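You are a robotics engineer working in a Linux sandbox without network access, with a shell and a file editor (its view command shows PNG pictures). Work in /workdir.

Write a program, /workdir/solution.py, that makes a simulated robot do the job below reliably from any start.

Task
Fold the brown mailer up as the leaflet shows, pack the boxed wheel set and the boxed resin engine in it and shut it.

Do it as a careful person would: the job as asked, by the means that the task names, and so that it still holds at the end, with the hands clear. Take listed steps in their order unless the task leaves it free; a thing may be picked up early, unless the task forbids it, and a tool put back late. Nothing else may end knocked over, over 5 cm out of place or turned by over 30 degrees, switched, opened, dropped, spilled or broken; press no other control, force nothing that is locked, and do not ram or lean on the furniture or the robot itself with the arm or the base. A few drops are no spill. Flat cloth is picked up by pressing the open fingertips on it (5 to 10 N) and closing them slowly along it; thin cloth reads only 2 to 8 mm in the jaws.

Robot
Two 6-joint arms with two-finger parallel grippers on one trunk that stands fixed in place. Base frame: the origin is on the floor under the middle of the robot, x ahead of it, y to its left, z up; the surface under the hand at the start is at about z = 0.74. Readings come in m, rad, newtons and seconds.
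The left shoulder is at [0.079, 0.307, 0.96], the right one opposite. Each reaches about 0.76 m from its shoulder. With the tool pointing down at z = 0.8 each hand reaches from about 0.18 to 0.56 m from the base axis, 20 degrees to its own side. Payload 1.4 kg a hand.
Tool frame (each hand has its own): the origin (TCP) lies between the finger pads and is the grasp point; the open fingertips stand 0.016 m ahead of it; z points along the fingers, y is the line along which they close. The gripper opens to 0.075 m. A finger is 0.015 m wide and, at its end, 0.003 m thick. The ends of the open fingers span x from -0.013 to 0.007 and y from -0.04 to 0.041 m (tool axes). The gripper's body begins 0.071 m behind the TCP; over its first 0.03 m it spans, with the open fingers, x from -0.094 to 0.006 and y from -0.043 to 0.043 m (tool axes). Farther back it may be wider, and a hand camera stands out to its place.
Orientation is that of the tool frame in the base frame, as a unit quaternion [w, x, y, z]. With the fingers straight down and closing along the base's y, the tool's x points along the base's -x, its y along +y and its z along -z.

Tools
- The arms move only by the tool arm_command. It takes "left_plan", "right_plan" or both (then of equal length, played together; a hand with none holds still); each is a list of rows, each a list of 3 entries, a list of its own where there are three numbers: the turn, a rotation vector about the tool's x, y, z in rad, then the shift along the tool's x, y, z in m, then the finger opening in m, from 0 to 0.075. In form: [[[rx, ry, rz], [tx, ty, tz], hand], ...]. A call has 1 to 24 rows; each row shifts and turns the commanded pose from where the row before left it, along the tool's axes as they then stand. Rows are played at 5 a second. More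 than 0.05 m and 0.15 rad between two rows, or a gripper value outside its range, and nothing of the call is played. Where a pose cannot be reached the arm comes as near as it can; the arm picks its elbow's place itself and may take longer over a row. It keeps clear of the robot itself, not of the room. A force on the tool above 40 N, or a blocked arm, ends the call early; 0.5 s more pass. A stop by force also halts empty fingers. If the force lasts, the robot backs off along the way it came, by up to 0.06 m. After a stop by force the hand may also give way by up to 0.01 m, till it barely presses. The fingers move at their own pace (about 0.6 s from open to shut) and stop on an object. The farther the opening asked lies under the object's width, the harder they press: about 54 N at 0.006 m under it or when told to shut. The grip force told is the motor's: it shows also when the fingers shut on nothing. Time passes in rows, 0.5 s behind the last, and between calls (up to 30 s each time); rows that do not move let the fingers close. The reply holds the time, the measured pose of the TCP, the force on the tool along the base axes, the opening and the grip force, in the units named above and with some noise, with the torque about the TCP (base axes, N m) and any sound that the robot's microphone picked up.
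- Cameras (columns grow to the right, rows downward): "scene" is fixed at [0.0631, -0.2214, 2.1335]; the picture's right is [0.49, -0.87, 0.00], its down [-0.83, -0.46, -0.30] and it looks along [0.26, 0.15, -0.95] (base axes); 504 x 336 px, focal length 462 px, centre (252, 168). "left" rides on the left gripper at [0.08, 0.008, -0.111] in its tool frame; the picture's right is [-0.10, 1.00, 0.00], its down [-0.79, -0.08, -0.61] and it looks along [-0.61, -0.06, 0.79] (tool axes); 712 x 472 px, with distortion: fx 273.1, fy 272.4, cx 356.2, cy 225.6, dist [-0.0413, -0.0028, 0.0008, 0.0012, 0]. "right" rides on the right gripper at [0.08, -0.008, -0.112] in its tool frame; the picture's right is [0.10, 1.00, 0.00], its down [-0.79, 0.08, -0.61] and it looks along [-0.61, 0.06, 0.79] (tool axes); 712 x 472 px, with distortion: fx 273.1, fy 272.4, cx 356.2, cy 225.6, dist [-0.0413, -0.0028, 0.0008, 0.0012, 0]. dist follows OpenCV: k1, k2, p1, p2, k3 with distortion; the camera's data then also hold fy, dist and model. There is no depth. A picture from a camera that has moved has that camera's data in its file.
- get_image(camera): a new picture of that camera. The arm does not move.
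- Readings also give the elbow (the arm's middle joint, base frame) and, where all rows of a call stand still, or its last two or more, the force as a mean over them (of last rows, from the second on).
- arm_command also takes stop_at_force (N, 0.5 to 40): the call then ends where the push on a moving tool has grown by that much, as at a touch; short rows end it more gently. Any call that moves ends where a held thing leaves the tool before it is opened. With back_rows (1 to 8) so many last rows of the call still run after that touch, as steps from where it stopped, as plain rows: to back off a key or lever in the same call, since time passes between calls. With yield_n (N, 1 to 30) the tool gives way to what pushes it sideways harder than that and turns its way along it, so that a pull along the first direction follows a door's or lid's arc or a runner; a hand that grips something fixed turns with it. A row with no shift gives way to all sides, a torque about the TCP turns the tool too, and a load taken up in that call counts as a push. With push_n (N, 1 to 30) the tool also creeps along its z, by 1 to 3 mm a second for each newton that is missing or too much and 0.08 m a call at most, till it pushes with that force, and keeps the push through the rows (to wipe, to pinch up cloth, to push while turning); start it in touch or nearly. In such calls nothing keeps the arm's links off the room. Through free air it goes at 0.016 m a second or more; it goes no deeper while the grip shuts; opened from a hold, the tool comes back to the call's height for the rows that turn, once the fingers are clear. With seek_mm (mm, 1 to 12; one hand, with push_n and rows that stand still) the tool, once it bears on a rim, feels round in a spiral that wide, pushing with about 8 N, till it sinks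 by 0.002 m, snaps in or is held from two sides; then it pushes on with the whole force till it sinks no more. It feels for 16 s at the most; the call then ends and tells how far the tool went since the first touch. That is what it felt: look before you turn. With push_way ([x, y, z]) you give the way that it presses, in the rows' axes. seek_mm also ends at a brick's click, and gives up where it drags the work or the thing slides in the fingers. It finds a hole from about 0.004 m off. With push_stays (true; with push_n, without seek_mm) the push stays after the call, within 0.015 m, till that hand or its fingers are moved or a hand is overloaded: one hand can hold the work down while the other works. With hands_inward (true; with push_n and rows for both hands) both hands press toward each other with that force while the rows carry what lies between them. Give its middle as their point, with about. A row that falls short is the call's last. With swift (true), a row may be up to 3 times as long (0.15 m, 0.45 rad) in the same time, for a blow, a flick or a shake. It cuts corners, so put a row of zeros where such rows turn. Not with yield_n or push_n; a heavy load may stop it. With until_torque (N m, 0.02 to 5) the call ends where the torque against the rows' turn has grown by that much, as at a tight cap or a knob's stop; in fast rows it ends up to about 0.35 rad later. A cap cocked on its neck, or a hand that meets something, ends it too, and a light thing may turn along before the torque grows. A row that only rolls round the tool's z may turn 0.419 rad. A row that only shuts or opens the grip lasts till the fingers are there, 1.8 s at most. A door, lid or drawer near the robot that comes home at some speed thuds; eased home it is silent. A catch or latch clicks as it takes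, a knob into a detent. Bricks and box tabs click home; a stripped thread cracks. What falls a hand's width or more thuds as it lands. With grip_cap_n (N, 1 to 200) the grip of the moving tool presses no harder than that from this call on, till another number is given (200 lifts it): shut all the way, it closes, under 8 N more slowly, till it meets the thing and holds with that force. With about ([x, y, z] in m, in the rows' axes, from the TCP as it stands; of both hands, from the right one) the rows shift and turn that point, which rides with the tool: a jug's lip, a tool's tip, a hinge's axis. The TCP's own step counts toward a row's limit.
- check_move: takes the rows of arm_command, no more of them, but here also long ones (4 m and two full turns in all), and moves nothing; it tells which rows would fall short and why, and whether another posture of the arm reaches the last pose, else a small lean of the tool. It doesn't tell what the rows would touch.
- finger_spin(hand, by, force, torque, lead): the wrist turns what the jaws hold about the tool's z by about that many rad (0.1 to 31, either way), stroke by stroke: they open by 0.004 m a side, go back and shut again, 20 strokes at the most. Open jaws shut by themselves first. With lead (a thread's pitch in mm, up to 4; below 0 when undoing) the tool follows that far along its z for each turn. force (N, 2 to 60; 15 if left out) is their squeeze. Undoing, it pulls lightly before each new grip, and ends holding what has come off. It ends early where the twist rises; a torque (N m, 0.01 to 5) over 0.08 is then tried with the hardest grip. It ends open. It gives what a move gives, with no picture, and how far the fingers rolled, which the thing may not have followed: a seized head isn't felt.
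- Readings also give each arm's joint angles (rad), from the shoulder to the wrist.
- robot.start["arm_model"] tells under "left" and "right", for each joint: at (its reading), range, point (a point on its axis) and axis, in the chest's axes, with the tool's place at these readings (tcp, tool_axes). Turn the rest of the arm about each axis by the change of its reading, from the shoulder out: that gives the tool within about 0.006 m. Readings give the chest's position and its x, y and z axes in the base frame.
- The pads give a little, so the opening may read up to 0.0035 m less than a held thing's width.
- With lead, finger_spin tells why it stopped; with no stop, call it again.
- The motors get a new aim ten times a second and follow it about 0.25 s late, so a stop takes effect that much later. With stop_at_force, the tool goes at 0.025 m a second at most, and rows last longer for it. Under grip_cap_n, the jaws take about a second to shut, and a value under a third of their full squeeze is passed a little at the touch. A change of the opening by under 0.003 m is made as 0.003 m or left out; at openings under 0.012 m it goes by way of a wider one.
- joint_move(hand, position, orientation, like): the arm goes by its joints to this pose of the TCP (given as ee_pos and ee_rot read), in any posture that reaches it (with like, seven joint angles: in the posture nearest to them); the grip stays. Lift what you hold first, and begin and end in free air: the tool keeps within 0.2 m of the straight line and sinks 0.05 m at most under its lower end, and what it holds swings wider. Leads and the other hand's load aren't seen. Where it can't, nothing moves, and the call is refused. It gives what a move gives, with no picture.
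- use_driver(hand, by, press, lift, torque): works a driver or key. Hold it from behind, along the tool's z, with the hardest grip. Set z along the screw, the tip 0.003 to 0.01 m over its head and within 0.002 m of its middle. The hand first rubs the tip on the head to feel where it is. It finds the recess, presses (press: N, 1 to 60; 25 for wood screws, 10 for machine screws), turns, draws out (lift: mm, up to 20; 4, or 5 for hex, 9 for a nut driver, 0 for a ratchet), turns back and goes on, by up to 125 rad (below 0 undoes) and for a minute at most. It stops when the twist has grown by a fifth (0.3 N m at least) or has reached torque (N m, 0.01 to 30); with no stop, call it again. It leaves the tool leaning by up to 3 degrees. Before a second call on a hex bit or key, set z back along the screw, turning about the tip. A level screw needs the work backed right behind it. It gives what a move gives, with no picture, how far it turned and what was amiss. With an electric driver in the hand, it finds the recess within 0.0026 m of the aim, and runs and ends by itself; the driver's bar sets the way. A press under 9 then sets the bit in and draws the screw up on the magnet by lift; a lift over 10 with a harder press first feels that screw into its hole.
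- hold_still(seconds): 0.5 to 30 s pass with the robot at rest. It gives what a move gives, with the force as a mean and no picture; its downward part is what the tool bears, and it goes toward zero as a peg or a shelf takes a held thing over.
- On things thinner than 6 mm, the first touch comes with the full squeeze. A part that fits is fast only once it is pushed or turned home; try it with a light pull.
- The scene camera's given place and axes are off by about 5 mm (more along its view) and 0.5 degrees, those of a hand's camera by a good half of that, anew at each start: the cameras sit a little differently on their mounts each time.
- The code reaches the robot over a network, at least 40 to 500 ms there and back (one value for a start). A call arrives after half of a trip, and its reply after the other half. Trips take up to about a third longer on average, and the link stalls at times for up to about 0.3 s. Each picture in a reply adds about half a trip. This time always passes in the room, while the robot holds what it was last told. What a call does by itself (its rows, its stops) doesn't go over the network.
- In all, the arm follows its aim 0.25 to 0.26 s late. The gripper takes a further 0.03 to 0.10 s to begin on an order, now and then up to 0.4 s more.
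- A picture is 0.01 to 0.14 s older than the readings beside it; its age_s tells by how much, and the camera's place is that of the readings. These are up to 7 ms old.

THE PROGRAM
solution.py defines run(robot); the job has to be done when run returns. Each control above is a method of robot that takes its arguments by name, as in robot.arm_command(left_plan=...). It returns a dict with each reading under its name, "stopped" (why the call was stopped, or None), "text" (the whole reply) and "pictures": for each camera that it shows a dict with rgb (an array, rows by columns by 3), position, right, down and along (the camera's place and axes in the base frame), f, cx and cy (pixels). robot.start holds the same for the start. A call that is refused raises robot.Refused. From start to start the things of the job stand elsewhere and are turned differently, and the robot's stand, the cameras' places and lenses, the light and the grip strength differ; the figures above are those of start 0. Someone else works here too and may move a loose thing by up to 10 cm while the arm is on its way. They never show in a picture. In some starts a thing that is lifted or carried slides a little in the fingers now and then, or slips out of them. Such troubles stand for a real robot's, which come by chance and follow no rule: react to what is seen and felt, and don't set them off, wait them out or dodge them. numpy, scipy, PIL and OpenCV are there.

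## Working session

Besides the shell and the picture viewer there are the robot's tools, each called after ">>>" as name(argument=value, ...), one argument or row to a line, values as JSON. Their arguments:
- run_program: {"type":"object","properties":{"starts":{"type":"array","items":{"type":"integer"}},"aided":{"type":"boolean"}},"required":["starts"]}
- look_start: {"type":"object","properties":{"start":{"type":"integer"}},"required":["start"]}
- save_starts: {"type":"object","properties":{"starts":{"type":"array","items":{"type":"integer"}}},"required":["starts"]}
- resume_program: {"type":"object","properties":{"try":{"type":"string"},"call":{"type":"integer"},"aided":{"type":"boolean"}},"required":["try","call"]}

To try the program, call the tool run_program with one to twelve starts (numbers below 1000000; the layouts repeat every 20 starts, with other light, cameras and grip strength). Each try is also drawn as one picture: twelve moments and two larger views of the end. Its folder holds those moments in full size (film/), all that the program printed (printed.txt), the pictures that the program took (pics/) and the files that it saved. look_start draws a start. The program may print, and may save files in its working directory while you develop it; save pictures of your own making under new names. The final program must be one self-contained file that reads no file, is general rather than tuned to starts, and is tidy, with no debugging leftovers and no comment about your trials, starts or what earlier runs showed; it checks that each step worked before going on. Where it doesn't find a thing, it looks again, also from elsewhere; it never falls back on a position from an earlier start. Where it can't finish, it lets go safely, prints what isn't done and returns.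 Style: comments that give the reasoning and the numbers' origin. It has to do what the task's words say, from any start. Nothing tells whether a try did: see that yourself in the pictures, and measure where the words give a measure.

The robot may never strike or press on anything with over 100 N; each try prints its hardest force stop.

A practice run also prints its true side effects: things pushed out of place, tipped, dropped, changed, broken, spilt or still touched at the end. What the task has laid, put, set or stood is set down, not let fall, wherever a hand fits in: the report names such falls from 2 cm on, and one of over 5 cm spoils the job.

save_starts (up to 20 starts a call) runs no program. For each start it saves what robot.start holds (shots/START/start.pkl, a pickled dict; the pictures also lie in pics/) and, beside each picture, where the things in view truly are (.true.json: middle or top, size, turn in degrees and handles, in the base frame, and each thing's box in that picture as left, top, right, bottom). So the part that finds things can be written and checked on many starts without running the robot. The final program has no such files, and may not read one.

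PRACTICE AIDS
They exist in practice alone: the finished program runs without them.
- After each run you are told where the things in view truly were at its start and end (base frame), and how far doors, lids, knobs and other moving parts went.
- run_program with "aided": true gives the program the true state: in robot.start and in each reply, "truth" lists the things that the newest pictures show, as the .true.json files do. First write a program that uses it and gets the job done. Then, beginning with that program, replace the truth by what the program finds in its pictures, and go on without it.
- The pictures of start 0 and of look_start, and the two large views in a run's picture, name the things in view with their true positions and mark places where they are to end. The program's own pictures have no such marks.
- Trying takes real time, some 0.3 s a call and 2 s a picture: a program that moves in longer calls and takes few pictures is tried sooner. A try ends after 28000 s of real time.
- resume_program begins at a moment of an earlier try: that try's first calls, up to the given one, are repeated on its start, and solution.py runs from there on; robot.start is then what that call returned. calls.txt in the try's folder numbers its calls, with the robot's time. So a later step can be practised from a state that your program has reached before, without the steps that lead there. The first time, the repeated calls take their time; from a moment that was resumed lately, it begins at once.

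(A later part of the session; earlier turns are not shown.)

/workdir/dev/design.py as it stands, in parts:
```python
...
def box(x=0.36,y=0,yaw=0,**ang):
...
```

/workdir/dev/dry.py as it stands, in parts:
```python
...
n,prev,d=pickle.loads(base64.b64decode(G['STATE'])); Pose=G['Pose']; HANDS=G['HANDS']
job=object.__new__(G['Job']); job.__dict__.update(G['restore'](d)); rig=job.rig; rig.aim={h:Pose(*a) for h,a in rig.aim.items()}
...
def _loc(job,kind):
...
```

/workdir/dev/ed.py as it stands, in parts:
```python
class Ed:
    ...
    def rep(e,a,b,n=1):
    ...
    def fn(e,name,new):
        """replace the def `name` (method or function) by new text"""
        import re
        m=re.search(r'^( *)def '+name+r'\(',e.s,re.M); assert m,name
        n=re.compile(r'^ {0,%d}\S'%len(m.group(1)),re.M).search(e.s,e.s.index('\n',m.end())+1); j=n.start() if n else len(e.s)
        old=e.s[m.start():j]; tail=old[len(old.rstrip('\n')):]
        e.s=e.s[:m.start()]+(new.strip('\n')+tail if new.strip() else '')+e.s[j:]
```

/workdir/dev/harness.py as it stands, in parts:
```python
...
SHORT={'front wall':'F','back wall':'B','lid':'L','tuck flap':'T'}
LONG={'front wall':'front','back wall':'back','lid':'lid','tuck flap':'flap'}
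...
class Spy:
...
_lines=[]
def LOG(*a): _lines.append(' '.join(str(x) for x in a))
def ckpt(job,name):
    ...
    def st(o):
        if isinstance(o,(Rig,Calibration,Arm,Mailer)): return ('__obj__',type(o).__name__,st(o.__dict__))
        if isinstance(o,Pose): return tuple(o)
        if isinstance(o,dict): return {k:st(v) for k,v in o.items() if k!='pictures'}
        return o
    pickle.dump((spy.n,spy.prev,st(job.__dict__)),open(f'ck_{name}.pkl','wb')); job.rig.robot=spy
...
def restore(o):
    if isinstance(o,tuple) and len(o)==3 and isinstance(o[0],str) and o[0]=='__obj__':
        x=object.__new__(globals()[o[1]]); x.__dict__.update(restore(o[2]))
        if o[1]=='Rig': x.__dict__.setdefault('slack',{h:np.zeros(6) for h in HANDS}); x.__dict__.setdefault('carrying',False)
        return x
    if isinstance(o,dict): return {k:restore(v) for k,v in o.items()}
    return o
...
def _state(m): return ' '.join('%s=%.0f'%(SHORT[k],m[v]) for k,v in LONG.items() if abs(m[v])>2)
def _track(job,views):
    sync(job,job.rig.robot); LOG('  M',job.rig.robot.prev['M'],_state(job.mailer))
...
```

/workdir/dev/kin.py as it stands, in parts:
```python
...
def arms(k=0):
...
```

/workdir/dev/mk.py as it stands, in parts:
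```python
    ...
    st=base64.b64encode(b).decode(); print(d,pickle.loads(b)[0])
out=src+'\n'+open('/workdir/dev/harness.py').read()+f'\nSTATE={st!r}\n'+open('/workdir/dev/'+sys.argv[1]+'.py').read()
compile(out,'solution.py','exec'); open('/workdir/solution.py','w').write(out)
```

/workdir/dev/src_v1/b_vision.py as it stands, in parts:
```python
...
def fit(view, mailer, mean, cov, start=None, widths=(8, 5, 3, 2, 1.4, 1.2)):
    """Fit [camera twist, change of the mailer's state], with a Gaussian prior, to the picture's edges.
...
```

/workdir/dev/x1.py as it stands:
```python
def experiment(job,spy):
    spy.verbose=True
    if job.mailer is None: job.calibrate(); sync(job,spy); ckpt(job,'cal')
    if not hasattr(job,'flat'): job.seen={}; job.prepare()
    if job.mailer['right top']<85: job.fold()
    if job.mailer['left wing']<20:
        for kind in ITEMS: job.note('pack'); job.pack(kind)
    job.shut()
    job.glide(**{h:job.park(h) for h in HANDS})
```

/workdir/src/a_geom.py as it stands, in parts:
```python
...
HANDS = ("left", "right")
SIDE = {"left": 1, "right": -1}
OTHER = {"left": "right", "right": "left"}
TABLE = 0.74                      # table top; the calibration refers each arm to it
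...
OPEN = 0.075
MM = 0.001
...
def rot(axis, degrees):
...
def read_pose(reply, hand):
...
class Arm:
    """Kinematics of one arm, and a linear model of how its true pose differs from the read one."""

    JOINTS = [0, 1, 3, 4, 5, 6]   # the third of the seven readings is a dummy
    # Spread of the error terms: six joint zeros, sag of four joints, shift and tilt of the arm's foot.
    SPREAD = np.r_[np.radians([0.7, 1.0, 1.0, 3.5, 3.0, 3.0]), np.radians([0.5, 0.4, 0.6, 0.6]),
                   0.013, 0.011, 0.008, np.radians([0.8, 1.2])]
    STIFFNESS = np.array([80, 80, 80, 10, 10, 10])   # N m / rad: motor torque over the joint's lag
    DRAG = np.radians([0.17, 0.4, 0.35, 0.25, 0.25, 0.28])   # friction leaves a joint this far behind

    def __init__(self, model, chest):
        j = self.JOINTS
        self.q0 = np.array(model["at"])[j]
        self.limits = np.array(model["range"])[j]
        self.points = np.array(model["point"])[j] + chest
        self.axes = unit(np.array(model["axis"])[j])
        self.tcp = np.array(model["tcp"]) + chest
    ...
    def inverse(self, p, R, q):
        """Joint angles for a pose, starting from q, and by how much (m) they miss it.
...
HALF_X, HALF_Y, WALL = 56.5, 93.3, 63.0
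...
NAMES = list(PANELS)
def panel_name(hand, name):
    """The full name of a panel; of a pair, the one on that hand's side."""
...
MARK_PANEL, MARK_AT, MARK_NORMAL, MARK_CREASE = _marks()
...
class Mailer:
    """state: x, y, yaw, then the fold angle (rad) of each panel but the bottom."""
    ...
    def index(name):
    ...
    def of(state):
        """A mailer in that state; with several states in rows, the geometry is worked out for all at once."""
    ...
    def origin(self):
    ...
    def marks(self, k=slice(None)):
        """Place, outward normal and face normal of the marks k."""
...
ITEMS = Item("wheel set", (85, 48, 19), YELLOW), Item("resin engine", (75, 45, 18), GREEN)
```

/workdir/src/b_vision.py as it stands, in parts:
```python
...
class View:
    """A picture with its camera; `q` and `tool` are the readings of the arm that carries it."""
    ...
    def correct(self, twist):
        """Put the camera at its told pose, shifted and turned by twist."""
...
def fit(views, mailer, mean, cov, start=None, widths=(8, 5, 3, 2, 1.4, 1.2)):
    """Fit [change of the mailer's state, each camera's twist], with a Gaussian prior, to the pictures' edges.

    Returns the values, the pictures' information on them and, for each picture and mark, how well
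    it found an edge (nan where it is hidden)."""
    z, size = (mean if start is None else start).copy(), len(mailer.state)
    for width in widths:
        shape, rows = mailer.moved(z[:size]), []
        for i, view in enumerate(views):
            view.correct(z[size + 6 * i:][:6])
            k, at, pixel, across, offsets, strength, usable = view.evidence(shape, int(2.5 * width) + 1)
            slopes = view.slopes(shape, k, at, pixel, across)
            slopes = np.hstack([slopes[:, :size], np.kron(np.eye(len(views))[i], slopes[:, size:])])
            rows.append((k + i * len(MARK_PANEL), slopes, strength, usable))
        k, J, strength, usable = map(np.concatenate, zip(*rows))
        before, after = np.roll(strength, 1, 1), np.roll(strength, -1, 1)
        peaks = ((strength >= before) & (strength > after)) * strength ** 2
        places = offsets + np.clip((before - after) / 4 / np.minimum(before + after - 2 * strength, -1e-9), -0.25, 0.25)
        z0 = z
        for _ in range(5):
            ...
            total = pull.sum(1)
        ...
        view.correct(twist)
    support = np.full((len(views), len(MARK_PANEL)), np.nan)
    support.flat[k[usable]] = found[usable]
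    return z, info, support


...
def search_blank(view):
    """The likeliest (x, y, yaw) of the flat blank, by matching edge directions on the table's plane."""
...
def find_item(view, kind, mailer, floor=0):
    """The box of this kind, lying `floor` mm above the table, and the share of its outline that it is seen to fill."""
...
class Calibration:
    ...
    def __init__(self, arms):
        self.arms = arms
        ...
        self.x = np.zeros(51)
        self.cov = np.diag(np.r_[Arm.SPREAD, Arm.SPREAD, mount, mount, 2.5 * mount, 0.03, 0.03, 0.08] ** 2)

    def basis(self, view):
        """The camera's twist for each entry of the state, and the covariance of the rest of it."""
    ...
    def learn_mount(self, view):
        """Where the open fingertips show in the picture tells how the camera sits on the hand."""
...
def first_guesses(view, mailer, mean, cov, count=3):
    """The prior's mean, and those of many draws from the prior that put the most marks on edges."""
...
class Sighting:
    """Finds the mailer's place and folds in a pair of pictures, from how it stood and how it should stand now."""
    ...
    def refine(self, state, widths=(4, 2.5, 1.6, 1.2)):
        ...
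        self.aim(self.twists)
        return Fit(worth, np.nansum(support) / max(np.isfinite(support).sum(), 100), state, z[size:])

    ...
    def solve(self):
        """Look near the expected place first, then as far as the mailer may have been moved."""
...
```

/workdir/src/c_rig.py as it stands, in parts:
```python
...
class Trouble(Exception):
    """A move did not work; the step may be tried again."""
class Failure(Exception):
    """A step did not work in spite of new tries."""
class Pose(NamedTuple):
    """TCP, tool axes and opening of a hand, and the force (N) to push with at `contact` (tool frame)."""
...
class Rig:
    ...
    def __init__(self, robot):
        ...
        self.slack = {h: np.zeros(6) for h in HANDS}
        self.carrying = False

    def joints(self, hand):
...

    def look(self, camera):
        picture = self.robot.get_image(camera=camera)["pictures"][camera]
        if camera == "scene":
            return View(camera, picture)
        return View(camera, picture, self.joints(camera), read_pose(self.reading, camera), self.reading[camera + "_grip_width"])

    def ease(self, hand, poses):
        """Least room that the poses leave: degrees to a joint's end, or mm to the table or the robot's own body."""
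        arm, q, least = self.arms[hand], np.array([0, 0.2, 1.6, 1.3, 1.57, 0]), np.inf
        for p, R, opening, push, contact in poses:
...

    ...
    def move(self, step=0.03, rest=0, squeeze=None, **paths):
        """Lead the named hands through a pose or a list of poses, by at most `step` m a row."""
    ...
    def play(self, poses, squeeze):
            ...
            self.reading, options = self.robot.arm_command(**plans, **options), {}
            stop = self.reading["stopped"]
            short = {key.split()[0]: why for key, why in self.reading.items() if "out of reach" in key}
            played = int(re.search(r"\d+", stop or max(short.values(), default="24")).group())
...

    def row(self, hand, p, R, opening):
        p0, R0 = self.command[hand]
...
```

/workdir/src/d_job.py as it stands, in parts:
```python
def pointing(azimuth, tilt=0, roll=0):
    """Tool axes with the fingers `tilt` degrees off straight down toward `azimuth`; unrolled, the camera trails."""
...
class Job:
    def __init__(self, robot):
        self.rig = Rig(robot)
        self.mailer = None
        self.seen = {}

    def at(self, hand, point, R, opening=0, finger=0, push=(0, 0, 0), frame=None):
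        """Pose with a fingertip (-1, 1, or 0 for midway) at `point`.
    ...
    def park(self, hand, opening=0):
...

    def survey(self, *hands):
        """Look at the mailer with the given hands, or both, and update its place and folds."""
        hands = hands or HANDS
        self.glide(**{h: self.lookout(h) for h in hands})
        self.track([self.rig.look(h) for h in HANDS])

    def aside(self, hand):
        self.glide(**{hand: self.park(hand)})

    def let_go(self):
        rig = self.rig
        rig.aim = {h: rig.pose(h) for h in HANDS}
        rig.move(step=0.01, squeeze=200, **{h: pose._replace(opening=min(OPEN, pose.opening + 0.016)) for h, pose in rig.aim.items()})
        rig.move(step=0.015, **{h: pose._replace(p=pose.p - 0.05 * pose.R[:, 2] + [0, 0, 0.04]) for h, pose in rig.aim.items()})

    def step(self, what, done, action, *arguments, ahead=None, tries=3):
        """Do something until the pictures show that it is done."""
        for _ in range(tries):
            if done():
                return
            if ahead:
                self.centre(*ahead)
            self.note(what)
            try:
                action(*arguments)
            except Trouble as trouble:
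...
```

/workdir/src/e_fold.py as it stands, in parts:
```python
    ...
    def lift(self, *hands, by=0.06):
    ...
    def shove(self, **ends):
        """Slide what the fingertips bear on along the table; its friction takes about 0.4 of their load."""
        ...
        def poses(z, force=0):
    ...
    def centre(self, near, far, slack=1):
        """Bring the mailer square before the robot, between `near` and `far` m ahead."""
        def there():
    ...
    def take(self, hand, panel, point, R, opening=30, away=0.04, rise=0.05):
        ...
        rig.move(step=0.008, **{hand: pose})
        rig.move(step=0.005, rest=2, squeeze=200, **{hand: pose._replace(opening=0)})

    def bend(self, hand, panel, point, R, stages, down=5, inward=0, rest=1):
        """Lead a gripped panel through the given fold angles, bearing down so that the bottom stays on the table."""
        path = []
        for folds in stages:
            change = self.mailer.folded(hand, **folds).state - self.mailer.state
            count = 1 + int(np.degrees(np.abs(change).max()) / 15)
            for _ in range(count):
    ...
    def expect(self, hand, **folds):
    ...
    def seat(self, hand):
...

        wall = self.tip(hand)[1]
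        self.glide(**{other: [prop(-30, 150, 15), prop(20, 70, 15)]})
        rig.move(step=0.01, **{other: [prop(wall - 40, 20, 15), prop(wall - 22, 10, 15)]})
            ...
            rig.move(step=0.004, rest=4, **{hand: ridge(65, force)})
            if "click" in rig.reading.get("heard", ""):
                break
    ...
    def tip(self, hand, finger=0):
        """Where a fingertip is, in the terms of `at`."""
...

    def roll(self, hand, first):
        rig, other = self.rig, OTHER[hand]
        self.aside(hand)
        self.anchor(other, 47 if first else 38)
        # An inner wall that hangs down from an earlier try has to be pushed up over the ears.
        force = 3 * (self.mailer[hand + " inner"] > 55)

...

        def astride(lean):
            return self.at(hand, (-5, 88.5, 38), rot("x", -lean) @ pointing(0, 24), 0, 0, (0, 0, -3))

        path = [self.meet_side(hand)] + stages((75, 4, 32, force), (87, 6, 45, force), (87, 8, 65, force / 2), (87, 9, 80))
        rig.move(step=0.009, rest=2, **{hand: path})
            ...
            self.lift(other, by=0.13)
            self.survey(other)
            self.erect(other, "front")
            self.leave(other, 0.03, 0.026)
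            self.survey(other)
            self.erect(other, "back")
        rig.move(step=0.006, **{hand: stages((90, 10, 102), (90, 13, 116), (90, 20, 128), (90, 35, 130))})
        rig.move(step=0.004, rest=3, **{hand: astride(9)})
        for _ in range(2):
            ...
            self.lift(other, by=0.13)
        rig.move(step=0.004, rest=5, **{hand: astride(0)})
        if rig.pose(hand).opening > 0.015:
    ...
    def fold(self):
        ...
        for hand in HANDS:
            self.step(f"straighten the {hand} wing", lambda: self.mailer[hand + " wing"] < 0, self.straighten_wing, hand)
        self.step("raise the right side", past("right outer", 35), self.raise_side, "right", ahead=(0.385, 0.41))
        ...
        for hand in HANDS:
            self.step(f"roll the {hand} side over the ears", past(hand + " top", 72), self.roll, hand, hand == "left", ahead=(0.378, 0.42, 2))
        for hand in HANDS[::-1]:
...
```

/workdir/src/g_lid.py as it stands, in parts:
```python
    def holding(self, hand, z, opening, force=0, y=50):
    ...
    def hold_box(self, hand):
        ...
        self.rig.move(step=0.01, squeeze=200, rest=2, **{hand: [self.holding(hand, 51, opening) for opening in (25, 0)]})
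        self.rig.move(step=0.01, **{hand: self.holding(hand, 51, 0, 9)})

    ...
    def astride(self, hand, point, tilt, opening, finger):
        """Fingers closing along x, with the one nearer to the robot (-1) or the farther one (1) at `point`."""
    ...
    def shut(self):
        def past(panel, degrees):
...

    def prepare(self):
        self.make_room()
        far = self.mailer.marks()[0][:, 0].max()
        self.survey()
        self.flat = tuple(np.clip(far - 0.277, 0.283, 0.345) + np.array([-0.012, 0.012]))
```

View /workdir/v/a.png

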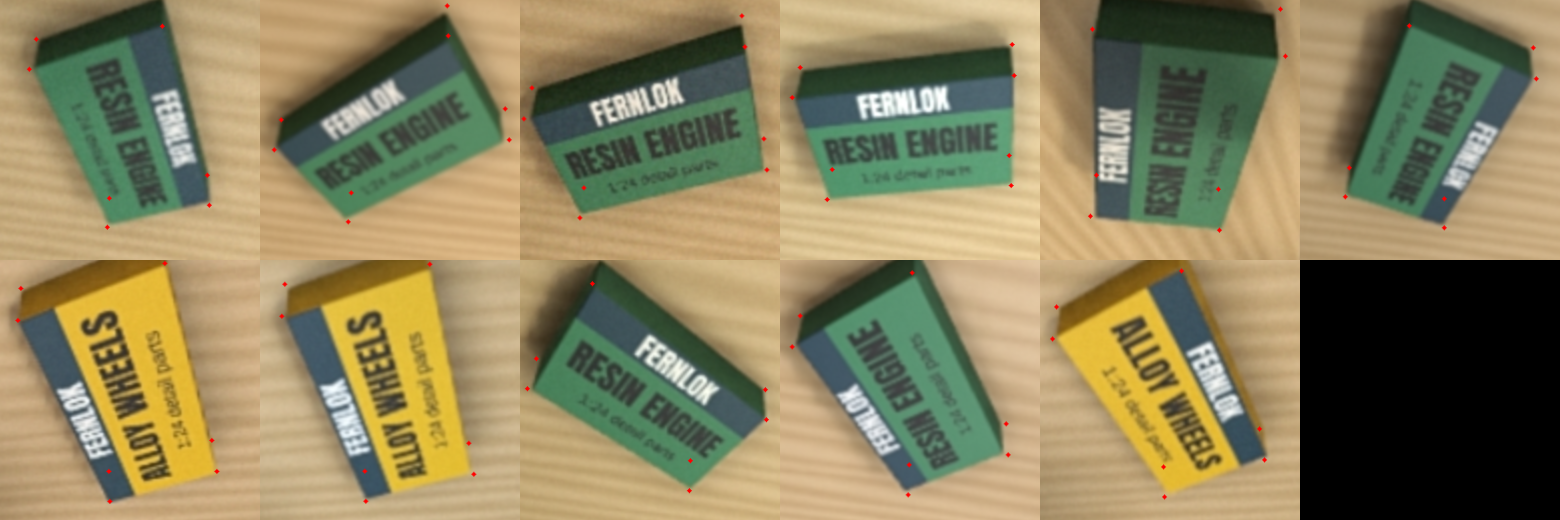

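```bash
cd /workdir && cat > /tmp/b.py <<'E'
import pickle,glob,numpy as np,collections
G=[]; H=collections.Counter()
for d in sorted(glob.glob('runs/09[0-4]*')):
    L=pickle.load(open(d+'/log.pkl','rb')); out=[]; st={'lt':False,'rt':False}
    for e in L:
        r=e['r']; t=e['true']
        if r.get('heard'): H[r['heard'].split(' at ')[0][:40]]+=1; out.append('c%d(%s,%s)'%(e['n'],t.get('lt',0),t.get('rt',0)))
        for k in st:
            now=t.get(k,0)>=76
            if now!=st[k]: out.append('%s%s%d'%(k,'+' if now else '-',e['n'])); st[k]=now
        for h in('left','right'):
            if r.get(h+'_grasp_force',0)>30 and r[h+'_grip_width']<0.006: G.append(r[h+'_grip_width']*1000)
    if out: print(d[5:],' '.join(out)[:170])
print(H.most_common(6)); print(np.histogram(G,np.arange(-0.5,6,0.5)))
E
python3 /tmp/b.py; cat dev/dry.py
```

```text
092_start21 lt+371 lt-382
092_start26 c418(80,1) lt+418
092_start34 lt+438 lt-449
092_start35 lt+378 lt-389
093_start23 c388(80,1) lt+388
093_start25 c373(82,1) lt+373 rt+439 rt-449
093_start27 c336(80,1) lt+336 c365(79,95) rt+365
093_start28 c356(81,1) lt+356
093_start31 c346(82,1) lt+346
094_start23 c364(82,1) lt+364 c393(86,83) rt+393
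094_start31 c368(82,1) lt+368 rt+381 rt-389 rt+400 rt-404 rt+415 rt-419
094_start32 c346(95,1) lt+346 c375(94,82) rt+375
094_start33 c334(82,1) lt+334 rt+347 rt-353 rt+364 rt-370 rt+381 rt-385
094_start37 c374(82,0) lt+374 rt+387 rt-393 rt+414 rt-418 rt+429 rt-433
[('click, click', 14)]
(array([   0, 6853,    0,    0,  124,  861,    7,    0,    0,    0,    0,
          5]), array([-0.5,  0. ,  0.5,  1. ,  1.5,  2. ,  2.5,  3. ,  3.5,  4. ,  4.5,
        5. ,  5.5]))
# kinematic dry run of solution.py: reach, body and arm-arm margins
import sys
D={}; exec(open('/workdir/dev/design.py').read(),D)
G={}; exec(open('/workdir/solution.py').read(),G); np=G['np']; import pickle,base64,os,traceback
n,prev,d=pickle.loads(base64.b64decode(G['STATE'])); Pose=G['Pose']; HANDS=G['HANDS']
job=object.__new__(G['Job']); job.__dict__.update(G['restore'](d)); rig=job.rig; rig.aim={h:Pose(*a) for h,a in rig.aim.items()}
class S:
    verbose=False; log=[]
    def __getattr__(s,k): return lambda **kw:{}
spy=S(); spy.prev=prev; rig.robot=spy
for a in sys.argv[1:]:
    k,v=a.split('='); 
    if k=='x': job.mailer.state[0]=float(v)
    else: prev[k]=float(v)
G['sync'](job,spy)
for a in sys.argv[1:]:
    if a[:2]=='x=': job.mailer.state[0]=float(a[2:])
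G['ckpt']=lambda *a:None; G['sync']=lambda *a,**k:None; rig.look=lambda c:None
Q={h:rig.joints(h) for h in HANDS}; cur={h:Pose(*rig.command[h],rig.aim[h].opening) for h in HANDS}; T=[0]; LAST=[0]
def where(): return '<'.join([f.name for f in traceback.extract_stack() if f.name not in('<module>','where','play','move','plan','go','step','experiment','fold','shut')][::-1][:3])
SRC=open('/workdir/solution.py').read().split('\n')
def play(poses,squeeze=None,*a,**k):
    bd=gap=99; jm=(99,)
    for i in range(max(map(len,poses.values()))):
        T[0]+=0.2
        for h in poses: cur[h]=poses[h][i]; Q[h]=rig.arms[h].inverse(cur[h].p,cur[h].R,Q[h])[0]
        for h in poses: l=rig.arms[h].limits; m=np.degrees(np.minimum(Q[h]-l[:,0],l[:,1]-Q[h])); jm=min(jm,(round(m.min()),h[0]+str(m.argmin()+1)))
        if i%2 and i<len(poses[h])-1: continue
        C={h:D['cloud'](h,cur[h],Q[h]) for h in HANDS}
        for h in poses: c,r=C[h]; bd=min(bd,(np.hypot(np.maximum(c[:,0]-150,0),np.maximum(c[:,2]-880,0))-r).min())
        (a,ra),(b,rb)=C.values(); gap=min(gap,(np.linalg.norm(a[:,None]-b,axis=2)-ra[:,None]-rb).min())
    T[0]+=0.8
    for h in poses:
        r=rig.reading; rig.command[h]=cur[h][:2]; r[h+'_ee_pos']=cur[h].p; r[h+'_ee_rot']=np.roll(G['Rotation'].from_matrix(cur[h].R).as_quat(),1); r[h+'_joint angles']=np.insert(Q[h],2,0); r[h+'_grip_width']=cur[h].opening+(0.008 if squeeze==9 else 0); r[h+'_grasp_force']=10
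    hits=[h[0]+':%s:%.0f(%s@%.0f)'%(k,*v) for h in HANDS for k,v in D['clear'](rig.aim[h]._replace(opening=max(rig.aim[h].opening,0.003)),job.mailer,lim=5).items() if v[2]>42 or k=='table' and v[0]<-3.5]
    if hits and hits!=LAST[0] and os.environ.get('NEAR'): print('near',*hits,where()[-50:])
    LAST[0]=hits
    if bd<20 or gap<15 or jm[0]<8: print('body %.0f gap %.0f'%(bd,gap),jm,where(),[SRC[f.lineno-1].strip()[:110] for f in traceback.extract_stack() if f.name==where().split('<')[0]][-1] if gap<15 else '')
rig.play=play; rig.pose=lambda h:Pose(*rig.aim[h][:2],rig.reading[h+'_grip_width'])
plan0=rig.plan
def plan(paths,step):
    r=plan0(paths,step)
    if r and step>=0.015:
        for h in r:
            worst={}
            for i,P in enumerate(r[h][2:]):
                q=rig.arms[h].inverse(P.p,P.R,Q[h])[0]; sh,tw=rig.calibration.error(h,q)
                for k,v in D['clear'](P._replace(p=P.p+sh,R=tw@P.R),job.mailer,lim=3).items(): worst[k]=min(worst.get(k,(99,)),(*v,i+2))
            if worst: print('PATH',h,*['%s:%.0f(%s@%.0f row%d'%(k,*v)+'/%d)'%len(r[h]) for k,v in worst.items()],where()[:110])
    if r is None:
        print('UNREACHABLE',[['j%d:%.0f'%(x[2]+1,x[1]) for x in [D['reach'](h,P) for P in paths[h]]] for h in paths],where())
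        for h in paths: Q[h]=D['reach'](h,paths[h][-1])[0]
        return {h:[Pose(*rig.arms[h].forward(Q[h])[:2],paths[h][-1].opening)] for h in paths}
    return r
rig.plan=plan
def _loc(job,kind):
    x,y,_,yaw,_=prev[kind.name[:5]]
    return kind._replace(origin=job.seen.get(kind.name,np.array([x/1000,y/1000,0.74]))*[1,1,0]+[0,0,.74],yaw=np.radians(yaw))
G['Job'].locate=_loc; G['Job'].track=lambda *a,**k:None; G['Job'].note=lambda j,w:print('--',w,round(T[0])); rig.trim=lambda h:None; rig.carrying=False
G['experiment'](job,spy); print('dry ok, %.0f s'%T[0])
print(*[l for l in G['_lines'] if l.startswith('tilt')],sep='\n')
```

```bash
cd /workdir && cat > /tmp/e.py <<'E'
exec(open('/workdir/dev/ed.py').read())
with Ed('a_') as e:
    e.rep("import re\n","import re\nfrom contextlib import suppress\n")
    e.rep('''    DRAG = np''','''    USUAL = np.array([0, 0.2, 1.6, 1.3, 1.57, 0])   # elbow up, fingers down
    DRAG = np''')
with Ed('b_') as e:
    e.rep("2.5 * mount, 0.03, 0.03, 0.08] ** 2)","2.5 * mount, 0, 0, 0] ** 2)")
    e.fn('match','''
    def anew(self, place):
        """The filter's state and covariance with the blank taken to lie roughly at `place`."""
        known = slice(self.PLACE.start)
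        return np.r_[self.x[known], place], block_diag(self.cov[known, known], np.diag([0.03, 0.03, 0.08]) ** 2)

    def learn(self, view, x, cov):
        """Update x and cov by a picture of the flat blank, and adopt them if the blank is found in it."""
        blank, (camera, play) = Mailer(0, 0, 0), self.basis(view)
        A = np.zeros((len(blank.state) + 6, len(x)))
        A[:3, self.PLACE], A[-6:] = np.eye(3), camera
        mean, spread = A @ x, A @ cov @ A.T
        spread[-6:, -6:] += play
        results = [fit([view], blank, mean, spread, start) for start in first_guesses(view, blank, mean, spread)]
        z, info, support = max(results, key=lambda result: result[2].sum())
        if support.sum() < max(0.5 * len(support), 100):
            return False
        free = np.r_[:3, -6:0]
        A, spread, info = A[free], spread[free][:, free], info[free][:, free]
        gain = cov @ A.T @ np.linalg.inv(spread)
        shrink = spread - np.linalg.inv(np.linalg.inv(spread) + info)
        self.x, self.cov = x + gain @ (z - mean)[free], cov - gain @ shrink @ gain.T
        return True
''')
    e.rep('''    Returns the values, the pictures' information on them and, for each picture and mark, how well
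    it found an edge (nan where it is hidden)."""''','''    Returns the values, the pictures' information on them and how well each visible mark found an edge."""''')
    e.rep("rows.append((k + i * len(MARK_PANEL), slopes, strength, usable))\n        k, J,","rows.append((slopes, strength, usable))\n        J,")
    e.rep('''    support = np.full((len(views), len(MARK_PANEL)), np.nan)
    support.flat[k[usable]] = found[usable]
    return z, info, support''','''    return z, info, found[usable]''')
    e.rep("np.nansum(support) / max(np.isfinite(support).sum(), 100)","support.sum() / max(len(support), 100)")
with Ed('c_') as e:
    e.rep("        self.carrying = False\n","        self.carrying, self.clicks = False, 0\n")
    e.rep("np.array([0, 0.2, 1.6, 1.3, 1.57, 0])","Arm.USUAL")
    e.rep('''            stop = self.reading["stopped"]
''','''            self.clicks += "click" in self.reading.get("heard", "")
            stop = self.reading["stopped"]
''')
    e.rep('''    def row(self, hand''','''    def unwind(self, hand, pose):
        """Go by the joints to a pose in the usual posture, where rows cannot lead the arm there."""
        like = np.insert(self.arms[hand].inverse(pose.p, pose.R, Arm.USUAL)[0], 2, 0)
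        orientation = np.roll(Rotation.from_matrix(pose.R).as_quat(), 1)
        with suppress(self.robot.Refused):
            self.reading = self.robot.joint_move(hand=hand, position=pose.p.tolist(), orientation=orientation.tolist(),
                                                 like=like.tolist())
            self.command[hand], self.aim[hand] = pose[:2], self.pose(hand)

    def row(self, hand''')
with Ed('d_') as e:
    e.rep('''        self.mailer = None
        self.seen = {}
''','''        self.mailer = None       # as it should stand now
        self.seen = None         # as it stood in the last pictures
        self.views = {}          # those pictures
        self.item = None         # the item that is being worked on
        self.latched = set()     # the sides whose tabs have clicked home
''')
    e.fn('calibrate','''
    def find_blank(self):
        """Find the flat blank in whichever camera shows it best. Returns which hands saw their own fingertips."""
        rig, cal = self.rig, self.rig.calibration
        mounted = dict.fromkeys(HANDS, False)
        for x, y, z, azimuth in ((0.3, 0.2, 0.95, 60), (0.4, 0.15, 0.97, 40), (0.33, 0.28, 0.92, 80)):
            self.hover(**{h: Pose(np.array([x, SIDE[h] * y, z]), pointing(-SIDE[h] * azimuth), OPEN) for h in HANDS})
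            views = [rig.look(h) for h in HANDS]
            mounted = {view.name: mounted[view.name] or cal.learn_mount(view) for view in views}
            self.aside(*HANDS)
            views.append(rig.look("scene"))
            (best, first), *others = sorted(((search_blank(view), view) for view in views), key=lambda pair: -pair[0][0])
            if cal.learn(first, *cal.anew(best[1:])):
                for _, view in others:
                    cal.learn(view, cal.x, cal.cov)
                return mounted
        raise Failure("find the mailer")

    def calibrate(self):
        """Use the flat blank as a chart: pictures of it from the working postures tell where each hand truly is."""
        rig, cal = self.rig, self.rig.calibration
        mounted = self.find_blank()

        def learn(**poses):
            self.hover(**{h: pose._replace(opening=0 if mounted[h] else OPEN) for h, pose in poses.items()})
            for view in map(rig.look, poses):
                mounted[view.name] = mounted[view.name] or cal.learn_mount(view)
                if not cal.learn(view, cal.x, cal.cov):
                    LOG('MISFIT', view.name)
                    view.correct(cal.basis(view)[0] @ cal.x)
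                    cal.learn(view, *cal.anew(search_blank(view)[1:]))

        frame = Mailer(*np.clip(cal.x[cal.PLACE], (0.3, -0.03, -0.1), (0.37, 0.03, 0.1)))
        for hand in HANDS:
            for point, *angles in (((40, 140, 90), -90, 35, 0), ((30, 40, 150), -50, 15, 0), ((30, 0, 90), -30, 30, 50),
                                   ((50, 10, 70), -50, 10, 0), ((0, 0, 80), -60, 30, -70), ((20, 100, 60), -70, 5, -30)):
                with suppress(Trouble):
                    learn(**{hand: self.at(hand, point, pointing(*angles), frame=frame)})
            self.aside(hand)
        self.mailer = Mailer(*cal.x[cal.PLACE])
        for formed in (True, False):
            learn(**{h: self.lookout(h, formed) for h in HANDS})
        self.mailer, self.seen = (Mailer(*cal.x[cal.PLACE]) for _ in range(2))
''')
    e.fn('lookout','''
    def lookout(self, hand, formed, shift=(0, 0, 0)):
        """A pose from which a hand's camera sees the mailer past the shut fingers; farther off once the box is formed."""
        frame = Mailer(*np.clip(self.mailer.state[:3], (0.32, -0.1, -0.1), (0.45, 0.1, 0.1)))
        point, R = ((-50, 210, 240), pointing(-62, 40)) if formed else ((-60, 145, 200), pointing(-56, 16))
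        return self.at(hand, np.add(point, shift), R, frame=frame)

    def track(self):
        """Update the mailer's place and folds from new pictures. False if it is not found, or not where it was."""
        self.views = {h: self.rig.look(h) for h in HANDS}
        firm = {panel_name(h, name) for h in self.latched for name in ("front", "back", "front ear", "back ear", "outer", "top", "inner")}
        found = self.found = Sighting(list(self.views.values()), self.rig.calibration, self.seen, self.mailer, firm).solve()
        if found.support < 0.58:
            return False
        moved = np.linalg.norm(found.state[:2] - self.mailer.state[:2])
        self.mailer, self.seen = Mailer.of(found.state), Mailer.of(found.state.copy())
        return moved < 0.03
''')
    e.fn('survey','''
    def survey(self, *hands):
        """Bring the given hands, or both, to their lookouts and find the mailer; look again from elsewhere if need be."""
        formed = len(self.latched) == 2
        for shift in ((0, 0, 0), (0, 0, 0), (-10, 40, 20), (20, 70, 0), (-30, 0, 30)):
            self.hover(**{h: self.lookout(h, formed, shift) for h in hands or HANDS})
            if self.track():
                return
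        raise Failure("find the mailer again")

    def glide(self, **paths):
        self.rig.move(step=0.03, **paths)

    def hover(self, **paths):
        """Glide, and let the soft arm settle for a picture."""
        self.rig.move(step=0.03, rest=2, **paths)
''')
    e.fn('aside','''
    def aside(self, *hands):
        self.glide(**{h: self.park(h) for h in hands})
''')
    e.fn('let_go','''
    def let_go(self):
        """Open the hands a little, draw them back from whatever they touch, and park them."""
        rig = self.rig
        rig.carrying = False
        for step, back, up in ((0.01, 0, 0), (0.015, 0.05, 0.02), (0.02, 0, 0.09)):
            rig.aim = {h: rig.pose(h) for h in HANDS}
            with suppress(Trouble):
                rig.move(step, squeeze=200, **{h: Pose(p - back * R[:, 2] + [0, 0, up * (p[2] < 0.92)], R, min(OPEN, opening + 0.016 * (up == 0)))
                                               for h, (p, R, opening, *_) in rig.aim.items()})
        for hand in HANDS:
            try:
                self.aside(hand)
            except Trouble:
                rig.unwind(hand, self.park(hand))
''')
    e.fn('step','''
    def step(self, what, done, action, *arguments, ahead=None, tries=4):
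        """Do something until the pictures show that it is done, with the mailer first brought to `ahead`."""
        for left in range(tries, -1, -1):
            try:
                if done():
                    return
                if not left:
                    break
                if ahead:
                    self.centre(*ahead)
                self.note(what)
                action(*arguments)
                self.survey()
            except Trouble as trouble:
                LOG('TROUBLE', trouble)
                self.let_go()
                self.survey()
        raise Failure(what)
''')
with Ed('e_') as e:
    e.fn('glide','')
    e.rep('''        rig.move(step=0.005, rest=2, squeeze=200, **{hand: pose._replace(opening=0)})
''','''        rig.move(step=0.005, rest=2, squeeze=200, **{hand: pose._replace(opening=0)})
        self.check_grip(hand)

    def check_grip(self, hand):
        """Gripped card reads about 2 mm in the jaws."""
        if self.rig.pose(hand).opening < MM:
            raise Trouble("the fingers missed the card")
''')
    e.rep('''        wall = self.tip(hand)[1]
        self.glide(''','''        wall, clicks = self.tip(hand)[1], rig.clicks
        self.glide(''')
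    e.rep('''if "click" in rig.reading.get("heard", ""):''','if rig.clicks > clicks:')
    e.rep('''        force = 3 * (self.mailer[hand + " inner"] > 55)''','''        force = 3 * (self.mailer[hand + " top"] + self.mailer[hand + " inner"] > 64)''')
    e.rep('''        def astride(lean):
            return self.at(hand, (-5, 88.5, 38), rot("x", -lean) @ pointing(0, 24), 0, 0, (0, 0, -3))

''','')
    e.rep("astride(9)","self.clamping(hand, 9)",2); e.rep("astride(0)","self.clamping(hand)")
    e.rep('''    def roll(self, hand, first):
        rig, other = self.rig, OTHER[hand]
''','''    def clamping(self, hand, lean=0):
        return self.at(hand, (-5, 88.5, 38), rot("x", -lean) @ pointing(0, 24), 0, 0, (0, 0, -3))

    def roll(self, hand):
        rig, other, first = self.rig, OTHER[hand], not self.latched
''')
    e.rep('''        self.survey(other)
        self.seat(hand)
        self.expect(hand, top=86, inner=94)
''','''
    def close_side(self, hand):
        """Roll a side over the ears, unless it already stands wedged there, and push its tabs into their slots."""
        outer, top, inner = (self.mailer[f"{hand} {name}"] for name in ("outer", "top", "inner"))
        clicks = self.rig.clicks
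        if outer > 84 and top + inner > 165:
            self.glide(**{hand: [self.at(hand, (-5, 86, z), pointing(0, 24), 34) for z in (130, 85)]})
            self.rig.move(step=0.008, rest=3, **{hand: [self.at(hand, (-5, 86, 38), pointing(0, 24), 34), self.clamping(hand)]})
        else:
            self.roll(hand)
        self.survey(OTHER[hand])
        try:
            self.seat(hand)
        finally:
            if self.rig.clicks > clicks:
                self.latched.add(hand)
                self.expect(hand, outer=90, top=88, inner=92, front=90, back=90, front_ear=90, back_ear=90)
''')
    e.rep('''past(hand + " top", 72), self.roll, hand, hand == "left", ahead''','''lambda: hand in self.latched, self.close_side, hand, ahead''')
    e.rep('''self.mailer[hand + " wing"] < 0,''','''self.mailer[hand + " wing"] < -3,''')
with Ed('g_') as e:
    e.rep('''        self.rig.move(step=0.01, **{hand: self.holding(hand, 51, 0, 9)})''','''        self.check_grip(hand)
        self.rig.move(step=0.01, **{hand: self.holding(hand, 51, 0, 9)})''')
open('/workdir/src/f_pack.py','w').write('''
    def glimpses(self, hand):
        """The last pictures, then new ones from more and more places, starting on that hand's side."""
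        yield list(self.views.values())
        for x, y in ((0.46, 0.32), (0.33, 0.42)):
            for h in (hand, OTHER[hand]):
                self.hover(**{h: Pose(np.array([x, SIDE[h] * y, 0.91]), pointing(0, 30), 0)})
                yield [self.rig.look(h)]
            yield [self.rig.look("scene")]
        self.survey()
        yield list(self.views.values())

    def relative(self, item):
        """An item's place in the mailer's frame (mm), and the hand on its side."""
        x, y, _ = (item.origin - self.mailer.origin) @ self.mailer.axes / MM
        return x, y, "left" if y > 0 else "right"

    def inside(self, item):
        x, y, _ = self.relative(item)
        return bool(self.latched) and abs(x) < HALF_X and abs(y) < HALF_Y

    def locate(self, kind):
        """Find an item roughly in any picture, then exactly from above."""
        for views in self.glimpses(HANDS[ITEMS.index(kind)]):
            item, share = max((find_item(view, kind, self.mailer) for view in views), key=lambda found: found[1])
            if share > 0.2 and not self.inside(item):
                hand = self.relative(item)[2]
                self.hover(**{hand: self.at(hand, (-15, 0, 110), pointing(0, 35 if item.origin[0] > 0.54 else 25), frame=item._replace(yaw=0))})
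                item, share = find_item(self.rig.look(hand), kind, self.mailer)
            if share > 0.3:
                self.item = item
                return item
        raise Failure(f"find the {kind.name}")

    def confirm(self, hand, item):
        """Look once more just before touching an item, since it may have been moved meanwhile."""
        now, share = find_item(self.rig.look(hand), item, self.mailer)
        LOG('  confirm', share, now and (now.origin - item.origin) / MM)
        if share < 0.3 or np.linalg.norm(now.origin - item.origin) > 0.012:
            raise Trouble(f"the {item.name} is no longer there")
        return now._replace(yaw=now.yaw + np.pi * round((item.yaw - now.yaw) / np.pi))

    def room(self, point):
        """Distance on the table from a point to the mailer as seen from above."""
        return np.linalg.norm((self.mailer.marks()[0] - point)[:, :2], axis=1).min()

    def slide(self):
        """Bear on the item and slide it to a free place beside the work, where a hand can take it whichever way it lies."""
        rig, item = self.rig, self.item
        hand = self.relative(item)[2]
        places = [np.array([x, SIDE[hand] * 0.345, TABLE]) for x in np.arange(0.45, 0.54, 0.01)]
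        goal = max(places, key=lambda place: min(self.room(place), 0.08))
        corner = np.array([item.origin[0], *goal[1:]])

        def pose(place, z, force=0):
            return self.at(hand, (0, 0, z), pointing(0, tilt), 20, 0, (0, 0, -force), item._replace(origin=place, yaw=0))

        for tilt in range(20, 51, 5):
            if rig.ease(hand, [pose(place, z) for place in (item.origin, corner) for z in (20, 80)]) > 20:
                break
        top = item.size[2] - 2
        self.hover(**{hand: [pose(item.origin, z) for z in (90, top + 14)]})
        item = self.confirm(hand, item)
        rig.move(step=0.005, rest=1, **{hand: [pose(item.origin, top, force) for force in (0, 5)]})
        for place in (corner, goal):
            self.shove(**{hand: pose(place, top, 5)})
        self.lift(hand, by=0.08)

    def make_room(self):
        """The hands work up to 0.27 m to either side, so the items have to lie farther out."""
        for kind in ITEMS:
            self.step(f"move the {kind.name} out of the way", lambda: abs(self.locate(kind).origin[1]) > 0.315, self.slide, tries=5)

    def gripping(self, hand, item, z, opening):
        return self.at(hand, (-10, 0, z), pointing(0, 22), opening, frame=item)

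    def fetch(self):
        """Take the item by its long sides and set it down in its half of the box."""
        rig, item = self.rig, self.item
        _, y, hand = self.relative(item)

        def ease(way):
            return rig.ease(hand, [self.gripping(hand, way, z, 75) for z in (4, 60)])

        def over(x, y, z, opening=0):
            return self.at(hand, (x, y, z), pointing(0, 22), opening)

        item = max(item, item._replace(yaw=item.yaw + np.pi), key=ease)
        if ease(item) < 15 or abs(y) < 280:
            return self.slide()
        self.hover(**{hand: [self.gripping(hand, item, z, 75) for z in (110, 35)]})
        item = self.confirm(hand, item)
        rig.move(step=0.008, rest=1, **{hand: self.gripping(hand, item, 4, 75)})
        rig.move(step=0.015, rest=7, squeeze=12, **{hand: self.gripping(hand, item, 4, 0)})
        if abs(rig.pose(hand).opening / MM - item.size[1]) > 5:
            raise Trouble(f"the fingers missed the {item.name}")
        rig.carrying = True
        self.glide(**{hand: [self.gripping(hand, item, 18, 0), over(0, 280, 18), over(-25, 190, 18)]})
        self.survey(OTHER[hand])
        self.glide(**{hand: [over(-25, 165, 18), over(-25, 150, 88), over(-20, 34, 88), over(-8, 34, 78)]})
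        # The item may have slid in the fingers; the box is only 2 cm longer inside than the longer one.
        held, share = find_item(rig.look(hand), item, self.mailer, 74)
        x = -8 - np.clip(self.relative(held)[0] - 2, -15, 15) if share > 0.4 else -8
        LOG('  held', share, x)
        rig.move(step=0.01, **{hand: [over(x, 34, 78), over(x, 34, 12)]})
        rig.carrying = False
        rig.move(step=0.004, rest=1, **{hand: over(x, 34, 4)})
        rig.move(step=0.015, rest=3, **{hand: over(x, 34, 4, item.size[1] + 8)})
        rig.move(step=0.015, squeeze=200, **{hand: over(x, 34, 110, item.size[1] + 8)})

    def pack(self):
        for kind in ITEMS:
            self.step(f"pack the {kind.name}", lambda: self.inside(self.locate(kind)), self.fetch, tries=8)
''')
with Ed('c_') as e:
    e.fn('look','''
    def look(self, camera):
        picture = self.robot.get_image(camera=camera)["pictures"][camera]
        arm = (self.joints(camera), read_pose(self.reading, camera), self.reading[camera + "_grip_width"]) if camera in HANDS else ()
        view = View(camera, picture, *arm)
        view.correct(self.calibration.basis(view)[0] @ self.calibration.x)
        return view
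''')
with Ed('d_') as e:
    e.rep("                    view.correct(cal.basis(view)[0] @ cal.x)\n","")
with Ed('b_') as e:
    e.rep('''        if support.sum() < max(0.5 * len(support), 100):
''','''        if support.sum() < max(0.5 * len(support), 100):
            view.correct(mean[-6:])
''')
with Ed('g_') as e:
    e.fn('prepare','''
    def prepare(self):
        far = self.mailer.marks()[0][:, 0].max()
        self.flat = tuple(np.clip(far - 0.277, 0.283, 0.345) + np.array([-0.012, 0.012]))
        self.survey()
        self.make_room()
        self.survey()
''')
s=open('/workdir/dev/harness.py').read()
s=s[:s.index('def _track(')]+'''KEYS=['x','y','a']+[[SHORT[k] for k,v in LONG.items() if v==n][0] for n in NAMES[1:]]
def _true(job):
    spy=job.rig.robot; m=np.array(spy.prev['M'],float); m=np.array([m[0]/1000,m[1]/1000,np.radians(m[3])])
    if not hasattr(job,'off'): job.off=job.mailer.state[:3]-m
    t=Mailer(*(m+job.off))
    for k,v in SHORT.items(): t[LONG[k]]=spy.prev.get(v,0)
    return t
_track0,_locate0=Job.track,Job.locate
def _track(job):
    spy=job.rig.robot; before=job.seen.state.copy(); ok=_track0(job); f=job.found; job.found=None
    spy.log[-1].update(before=before,latched=set(job.latched),found=f.state.copy())
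    flag='' if ok and f.support>0.66 else ' s%.2f'%f.support
    if 'M' in spy.prev:
        t=_true(job); d=(f.state-t.state)*np.r_[1000,1000,[57.3]*17]
        for h in 'lr': d[KEYS.index(h+'i')]+=d[KEYS.index(h+'t')]; d[KEYS.index(h+'t')]=0
        flag+=''.join(' %s%+.0f'%(k,x) for k,x,l in zip(KEYS,d,[4.5,4.5,2.5]+[8]*16) if abs(x)>l)
        LOG('  M',spy.prev['M'],_state(t)+('|'+flag[1:] if flag else ''))
    else: LOG('  M',(round(f.state[0]*1000),round(f.state[1]*1000),round(f.state[2]*57.3)),_state(Mailer.of(f.state))+('|'+flag[1:] if flag else ''))
    return ok
def _locate(job,kind):
    it=_locate0(job,kind); LOG('  item',kind.name[:5],job.rig.robot.prev.get(kind.name[:5],(round(it.origin[0]*1000),round(it.origin[1]*1000)))); return it
def _note(job,what): ckpt(job,str(job.rig.robot.n)); _lines[-1]='STEP %d %s t=%.0f'%(job.rig.robot.n,what,job.rig.reading['time'])
Job.note=_note; Job.track=_track; Job.locate=_locate
'''
s=s.replace("        if isinstance(o,Pose): return tuple(o)\n","        if isinstance(o,Pose): return tuple(o)\n        if isinstance(o,(View,Item,Fit)): return None\n")
s=s.replace("x.__dict__.setdefault('carrying',False)","x.__dict__.setdefault('carrying',False); x.__dict__.setdefault('clicks',0)")
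open('/workdir/dev/harness.py','w').write(s)
open('/workdir/dev/x1.py','w').write('''def experiment(job,spy):
    spy.verbose=True
    if job.mailer is None:
        job.calibrate()
        if 'M' in spy.prev: _true(job)
        ckpt(job,'cal')
    else:
        job.__dict__.setdefault('latched',{h for h in HANDS if job.mailer[h+' top']>76}); job.seen=job.mailer.moved(0); job.survey()
    if not hasattr(job,'flat'): job.prepare()
    if job.mailer['left wing']<40: job.fold(); job.pack()
    job.shut()
    job.aside(*HANDS)
''')
s=open('/workdir/dev/dry.py').read()
s=s[:s.index('def _loc(')]+'''IT={k.name:(np.array([prev[k.name[:5]][0]/1000,prev[k.name[:5]][1]/1000,.74]),np.radians(prev[k.name[:5]][3])) for k in G['ITEMS']}
G['find_item']=lambda v,kind,m,floor=0:(kind._replace(origin=IT[kind.name][0],yaw=IT[kind.name][1]),0.8*(floor==0))
J=G['Job']; slide0,fetch0,seat0=J.slide,J.fetch,J.seat
def _slide(j): slide0(j); IT[j.item.name]=(np.array([.45,.345*np.sign(j.item.origin[1]),.74]),j.item.yaw); return 1
def _fetch(j):
    if not fetch0(j): IT[j.item.name]=(j.mailer.origin,0)
def _seat(j,h): seat0(j,h); rig.clicks+=1
def _tr(j): j.views={h:None for h in HANDS}; return True
J.slide,J.fetch,J.seat,J.track,J.check_grip=_slide,_fetch,_seat,_tr,lambda *a:None
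J.note=lambda j,w:print('--',w,round(T[0])); rig.trim=lambda h:None; rig.carrying=False
G['experiment'](job,spy); print('dry ok, %.0f s'%T[0])
print(*[l for l in G['_lines'] if l.startswith(('tilt','TROU'))],sep='\\n')
'''
s=s.replace("(0.008 if squeeze==9 else 0)","(0.046 if squeeze==12 else 0)")
open('/workdir/dev/dry.py','w').write(s)
E
python3 /tmp/e.py && python3 dev/mk.py x1 094_start23 cal && python3 dev/dry.py | grep -v "lift<\|free_box\|^--\|^tilt" | cut -c1-170
```

```text
/workdir/runs/094_start23 31
body 99 gap 99 (5, 'l4') glide<take<start_back 
body 99 gap 99 (2, 'l4') glide<take<straighten_wing 
UNREACHABLE [['j4:-4', 'j4:-13']] bend<straighten_wing
body 99 gap 99 (2, 'l4') bend<straighten_wing 
body 99 gap 99 (2, 'l4') bend<straighten_wing 
body 99 gap 99 (2, 'l4') leave<straighten_wing 
body 99 gap 99 (2, 'l4') leave<straighten_wing 
body 99 gap 99 (2, 'l4') hover<survey 
body 99 gap 99 (2, 'r4') glide<take<straighten_wing 
UNREACHABLE [['j4:-4', 'j4:-13']] bend<straighten_wing
body 99 gap 99 (2, 'r4') bend<straighten_wing 
UNREACHABLE [['j4:-8', 'j4:-2']] bend<straighten_wing
body 99 gap 99 (2, 'r4') bend<straighten_wing 
body 99 gap 99 (2, 'r4') leave<straighten_wing 
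body 99 gap 99 (2, 'r4') leave<straighten_wing 
body 99 gap 99 (2, 'r4') hover<survey 
PATH left lfe:1(u+1@66 row11/12) glide<press<anchor
PATH right rfe:-4(f-1@13 row2/12) ro:-5(f-1@28 row3/12) rt:-7(f-1@35 row3/12) ri:-13(palm@99 row2/12) overbend_side
PATH right ri:-2(f-1@41 row8/9) glide<take<erect
body 90 gap 3 (48, 'r3') seat<_seat<close_side rig.move(step=0.01, **{other: [prop(wall - 40, 20, 15), prop(wall - 22, 10, 15)]})
body 60 gap 3 (50, 'r4') seat<_seat<close_side rig.move(step=0.004, rest=1, **{other: [prop(wall - 22, 4, 15), prop(wall - 22, 4, 15, 10)]})
body 85 gap 1 (47, 'l3') seat<_seat<close_side rig.move(step=0.01, **{other: [prop(wall - 40, 20, 15), prop(wall - 22, 10, 15)]})
body 60 gap 1 (48, 'l4') seat<_seat<close_side rig.move(step=0.004, rest=1, **{other: [prop(wall - 22, 4, 15), prop(wall - 22, 4, 15, 10)]})
PATH right T:-1(palm@87 row10/12) L:1(u+1@73 row11/12) glide<press_home
PATH left T:-1(palm@87 row12/14) L:1(u-1@73 row13/14) glide<press_home
PATH left table:-1(f-1@0 row2/3) fetch<_fetch<pack
PATH left T:2(palm@85 row8/9) glide<fetch<_fetch
PATH left T:2(palm@83 row5/8) fetch<_fetch<pack
PATH right table:-2(f-1@0 row2/3) fetch<_fetch<pack
PATH right T:2(palm@85 row8/9) glide<fetch<_fetch
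PATH right T:2(palm@83 row5/8) fetch<_fetch<pack
body 99 gap 99 (2, 'r4') glide<take<crease_wing 
body 99 gap 99 (7, 'r6') glide<pinch_wing 
body 99 gap 99 (5, 'l6') glide<pinch_wing 
dry ok, 1089 s
```

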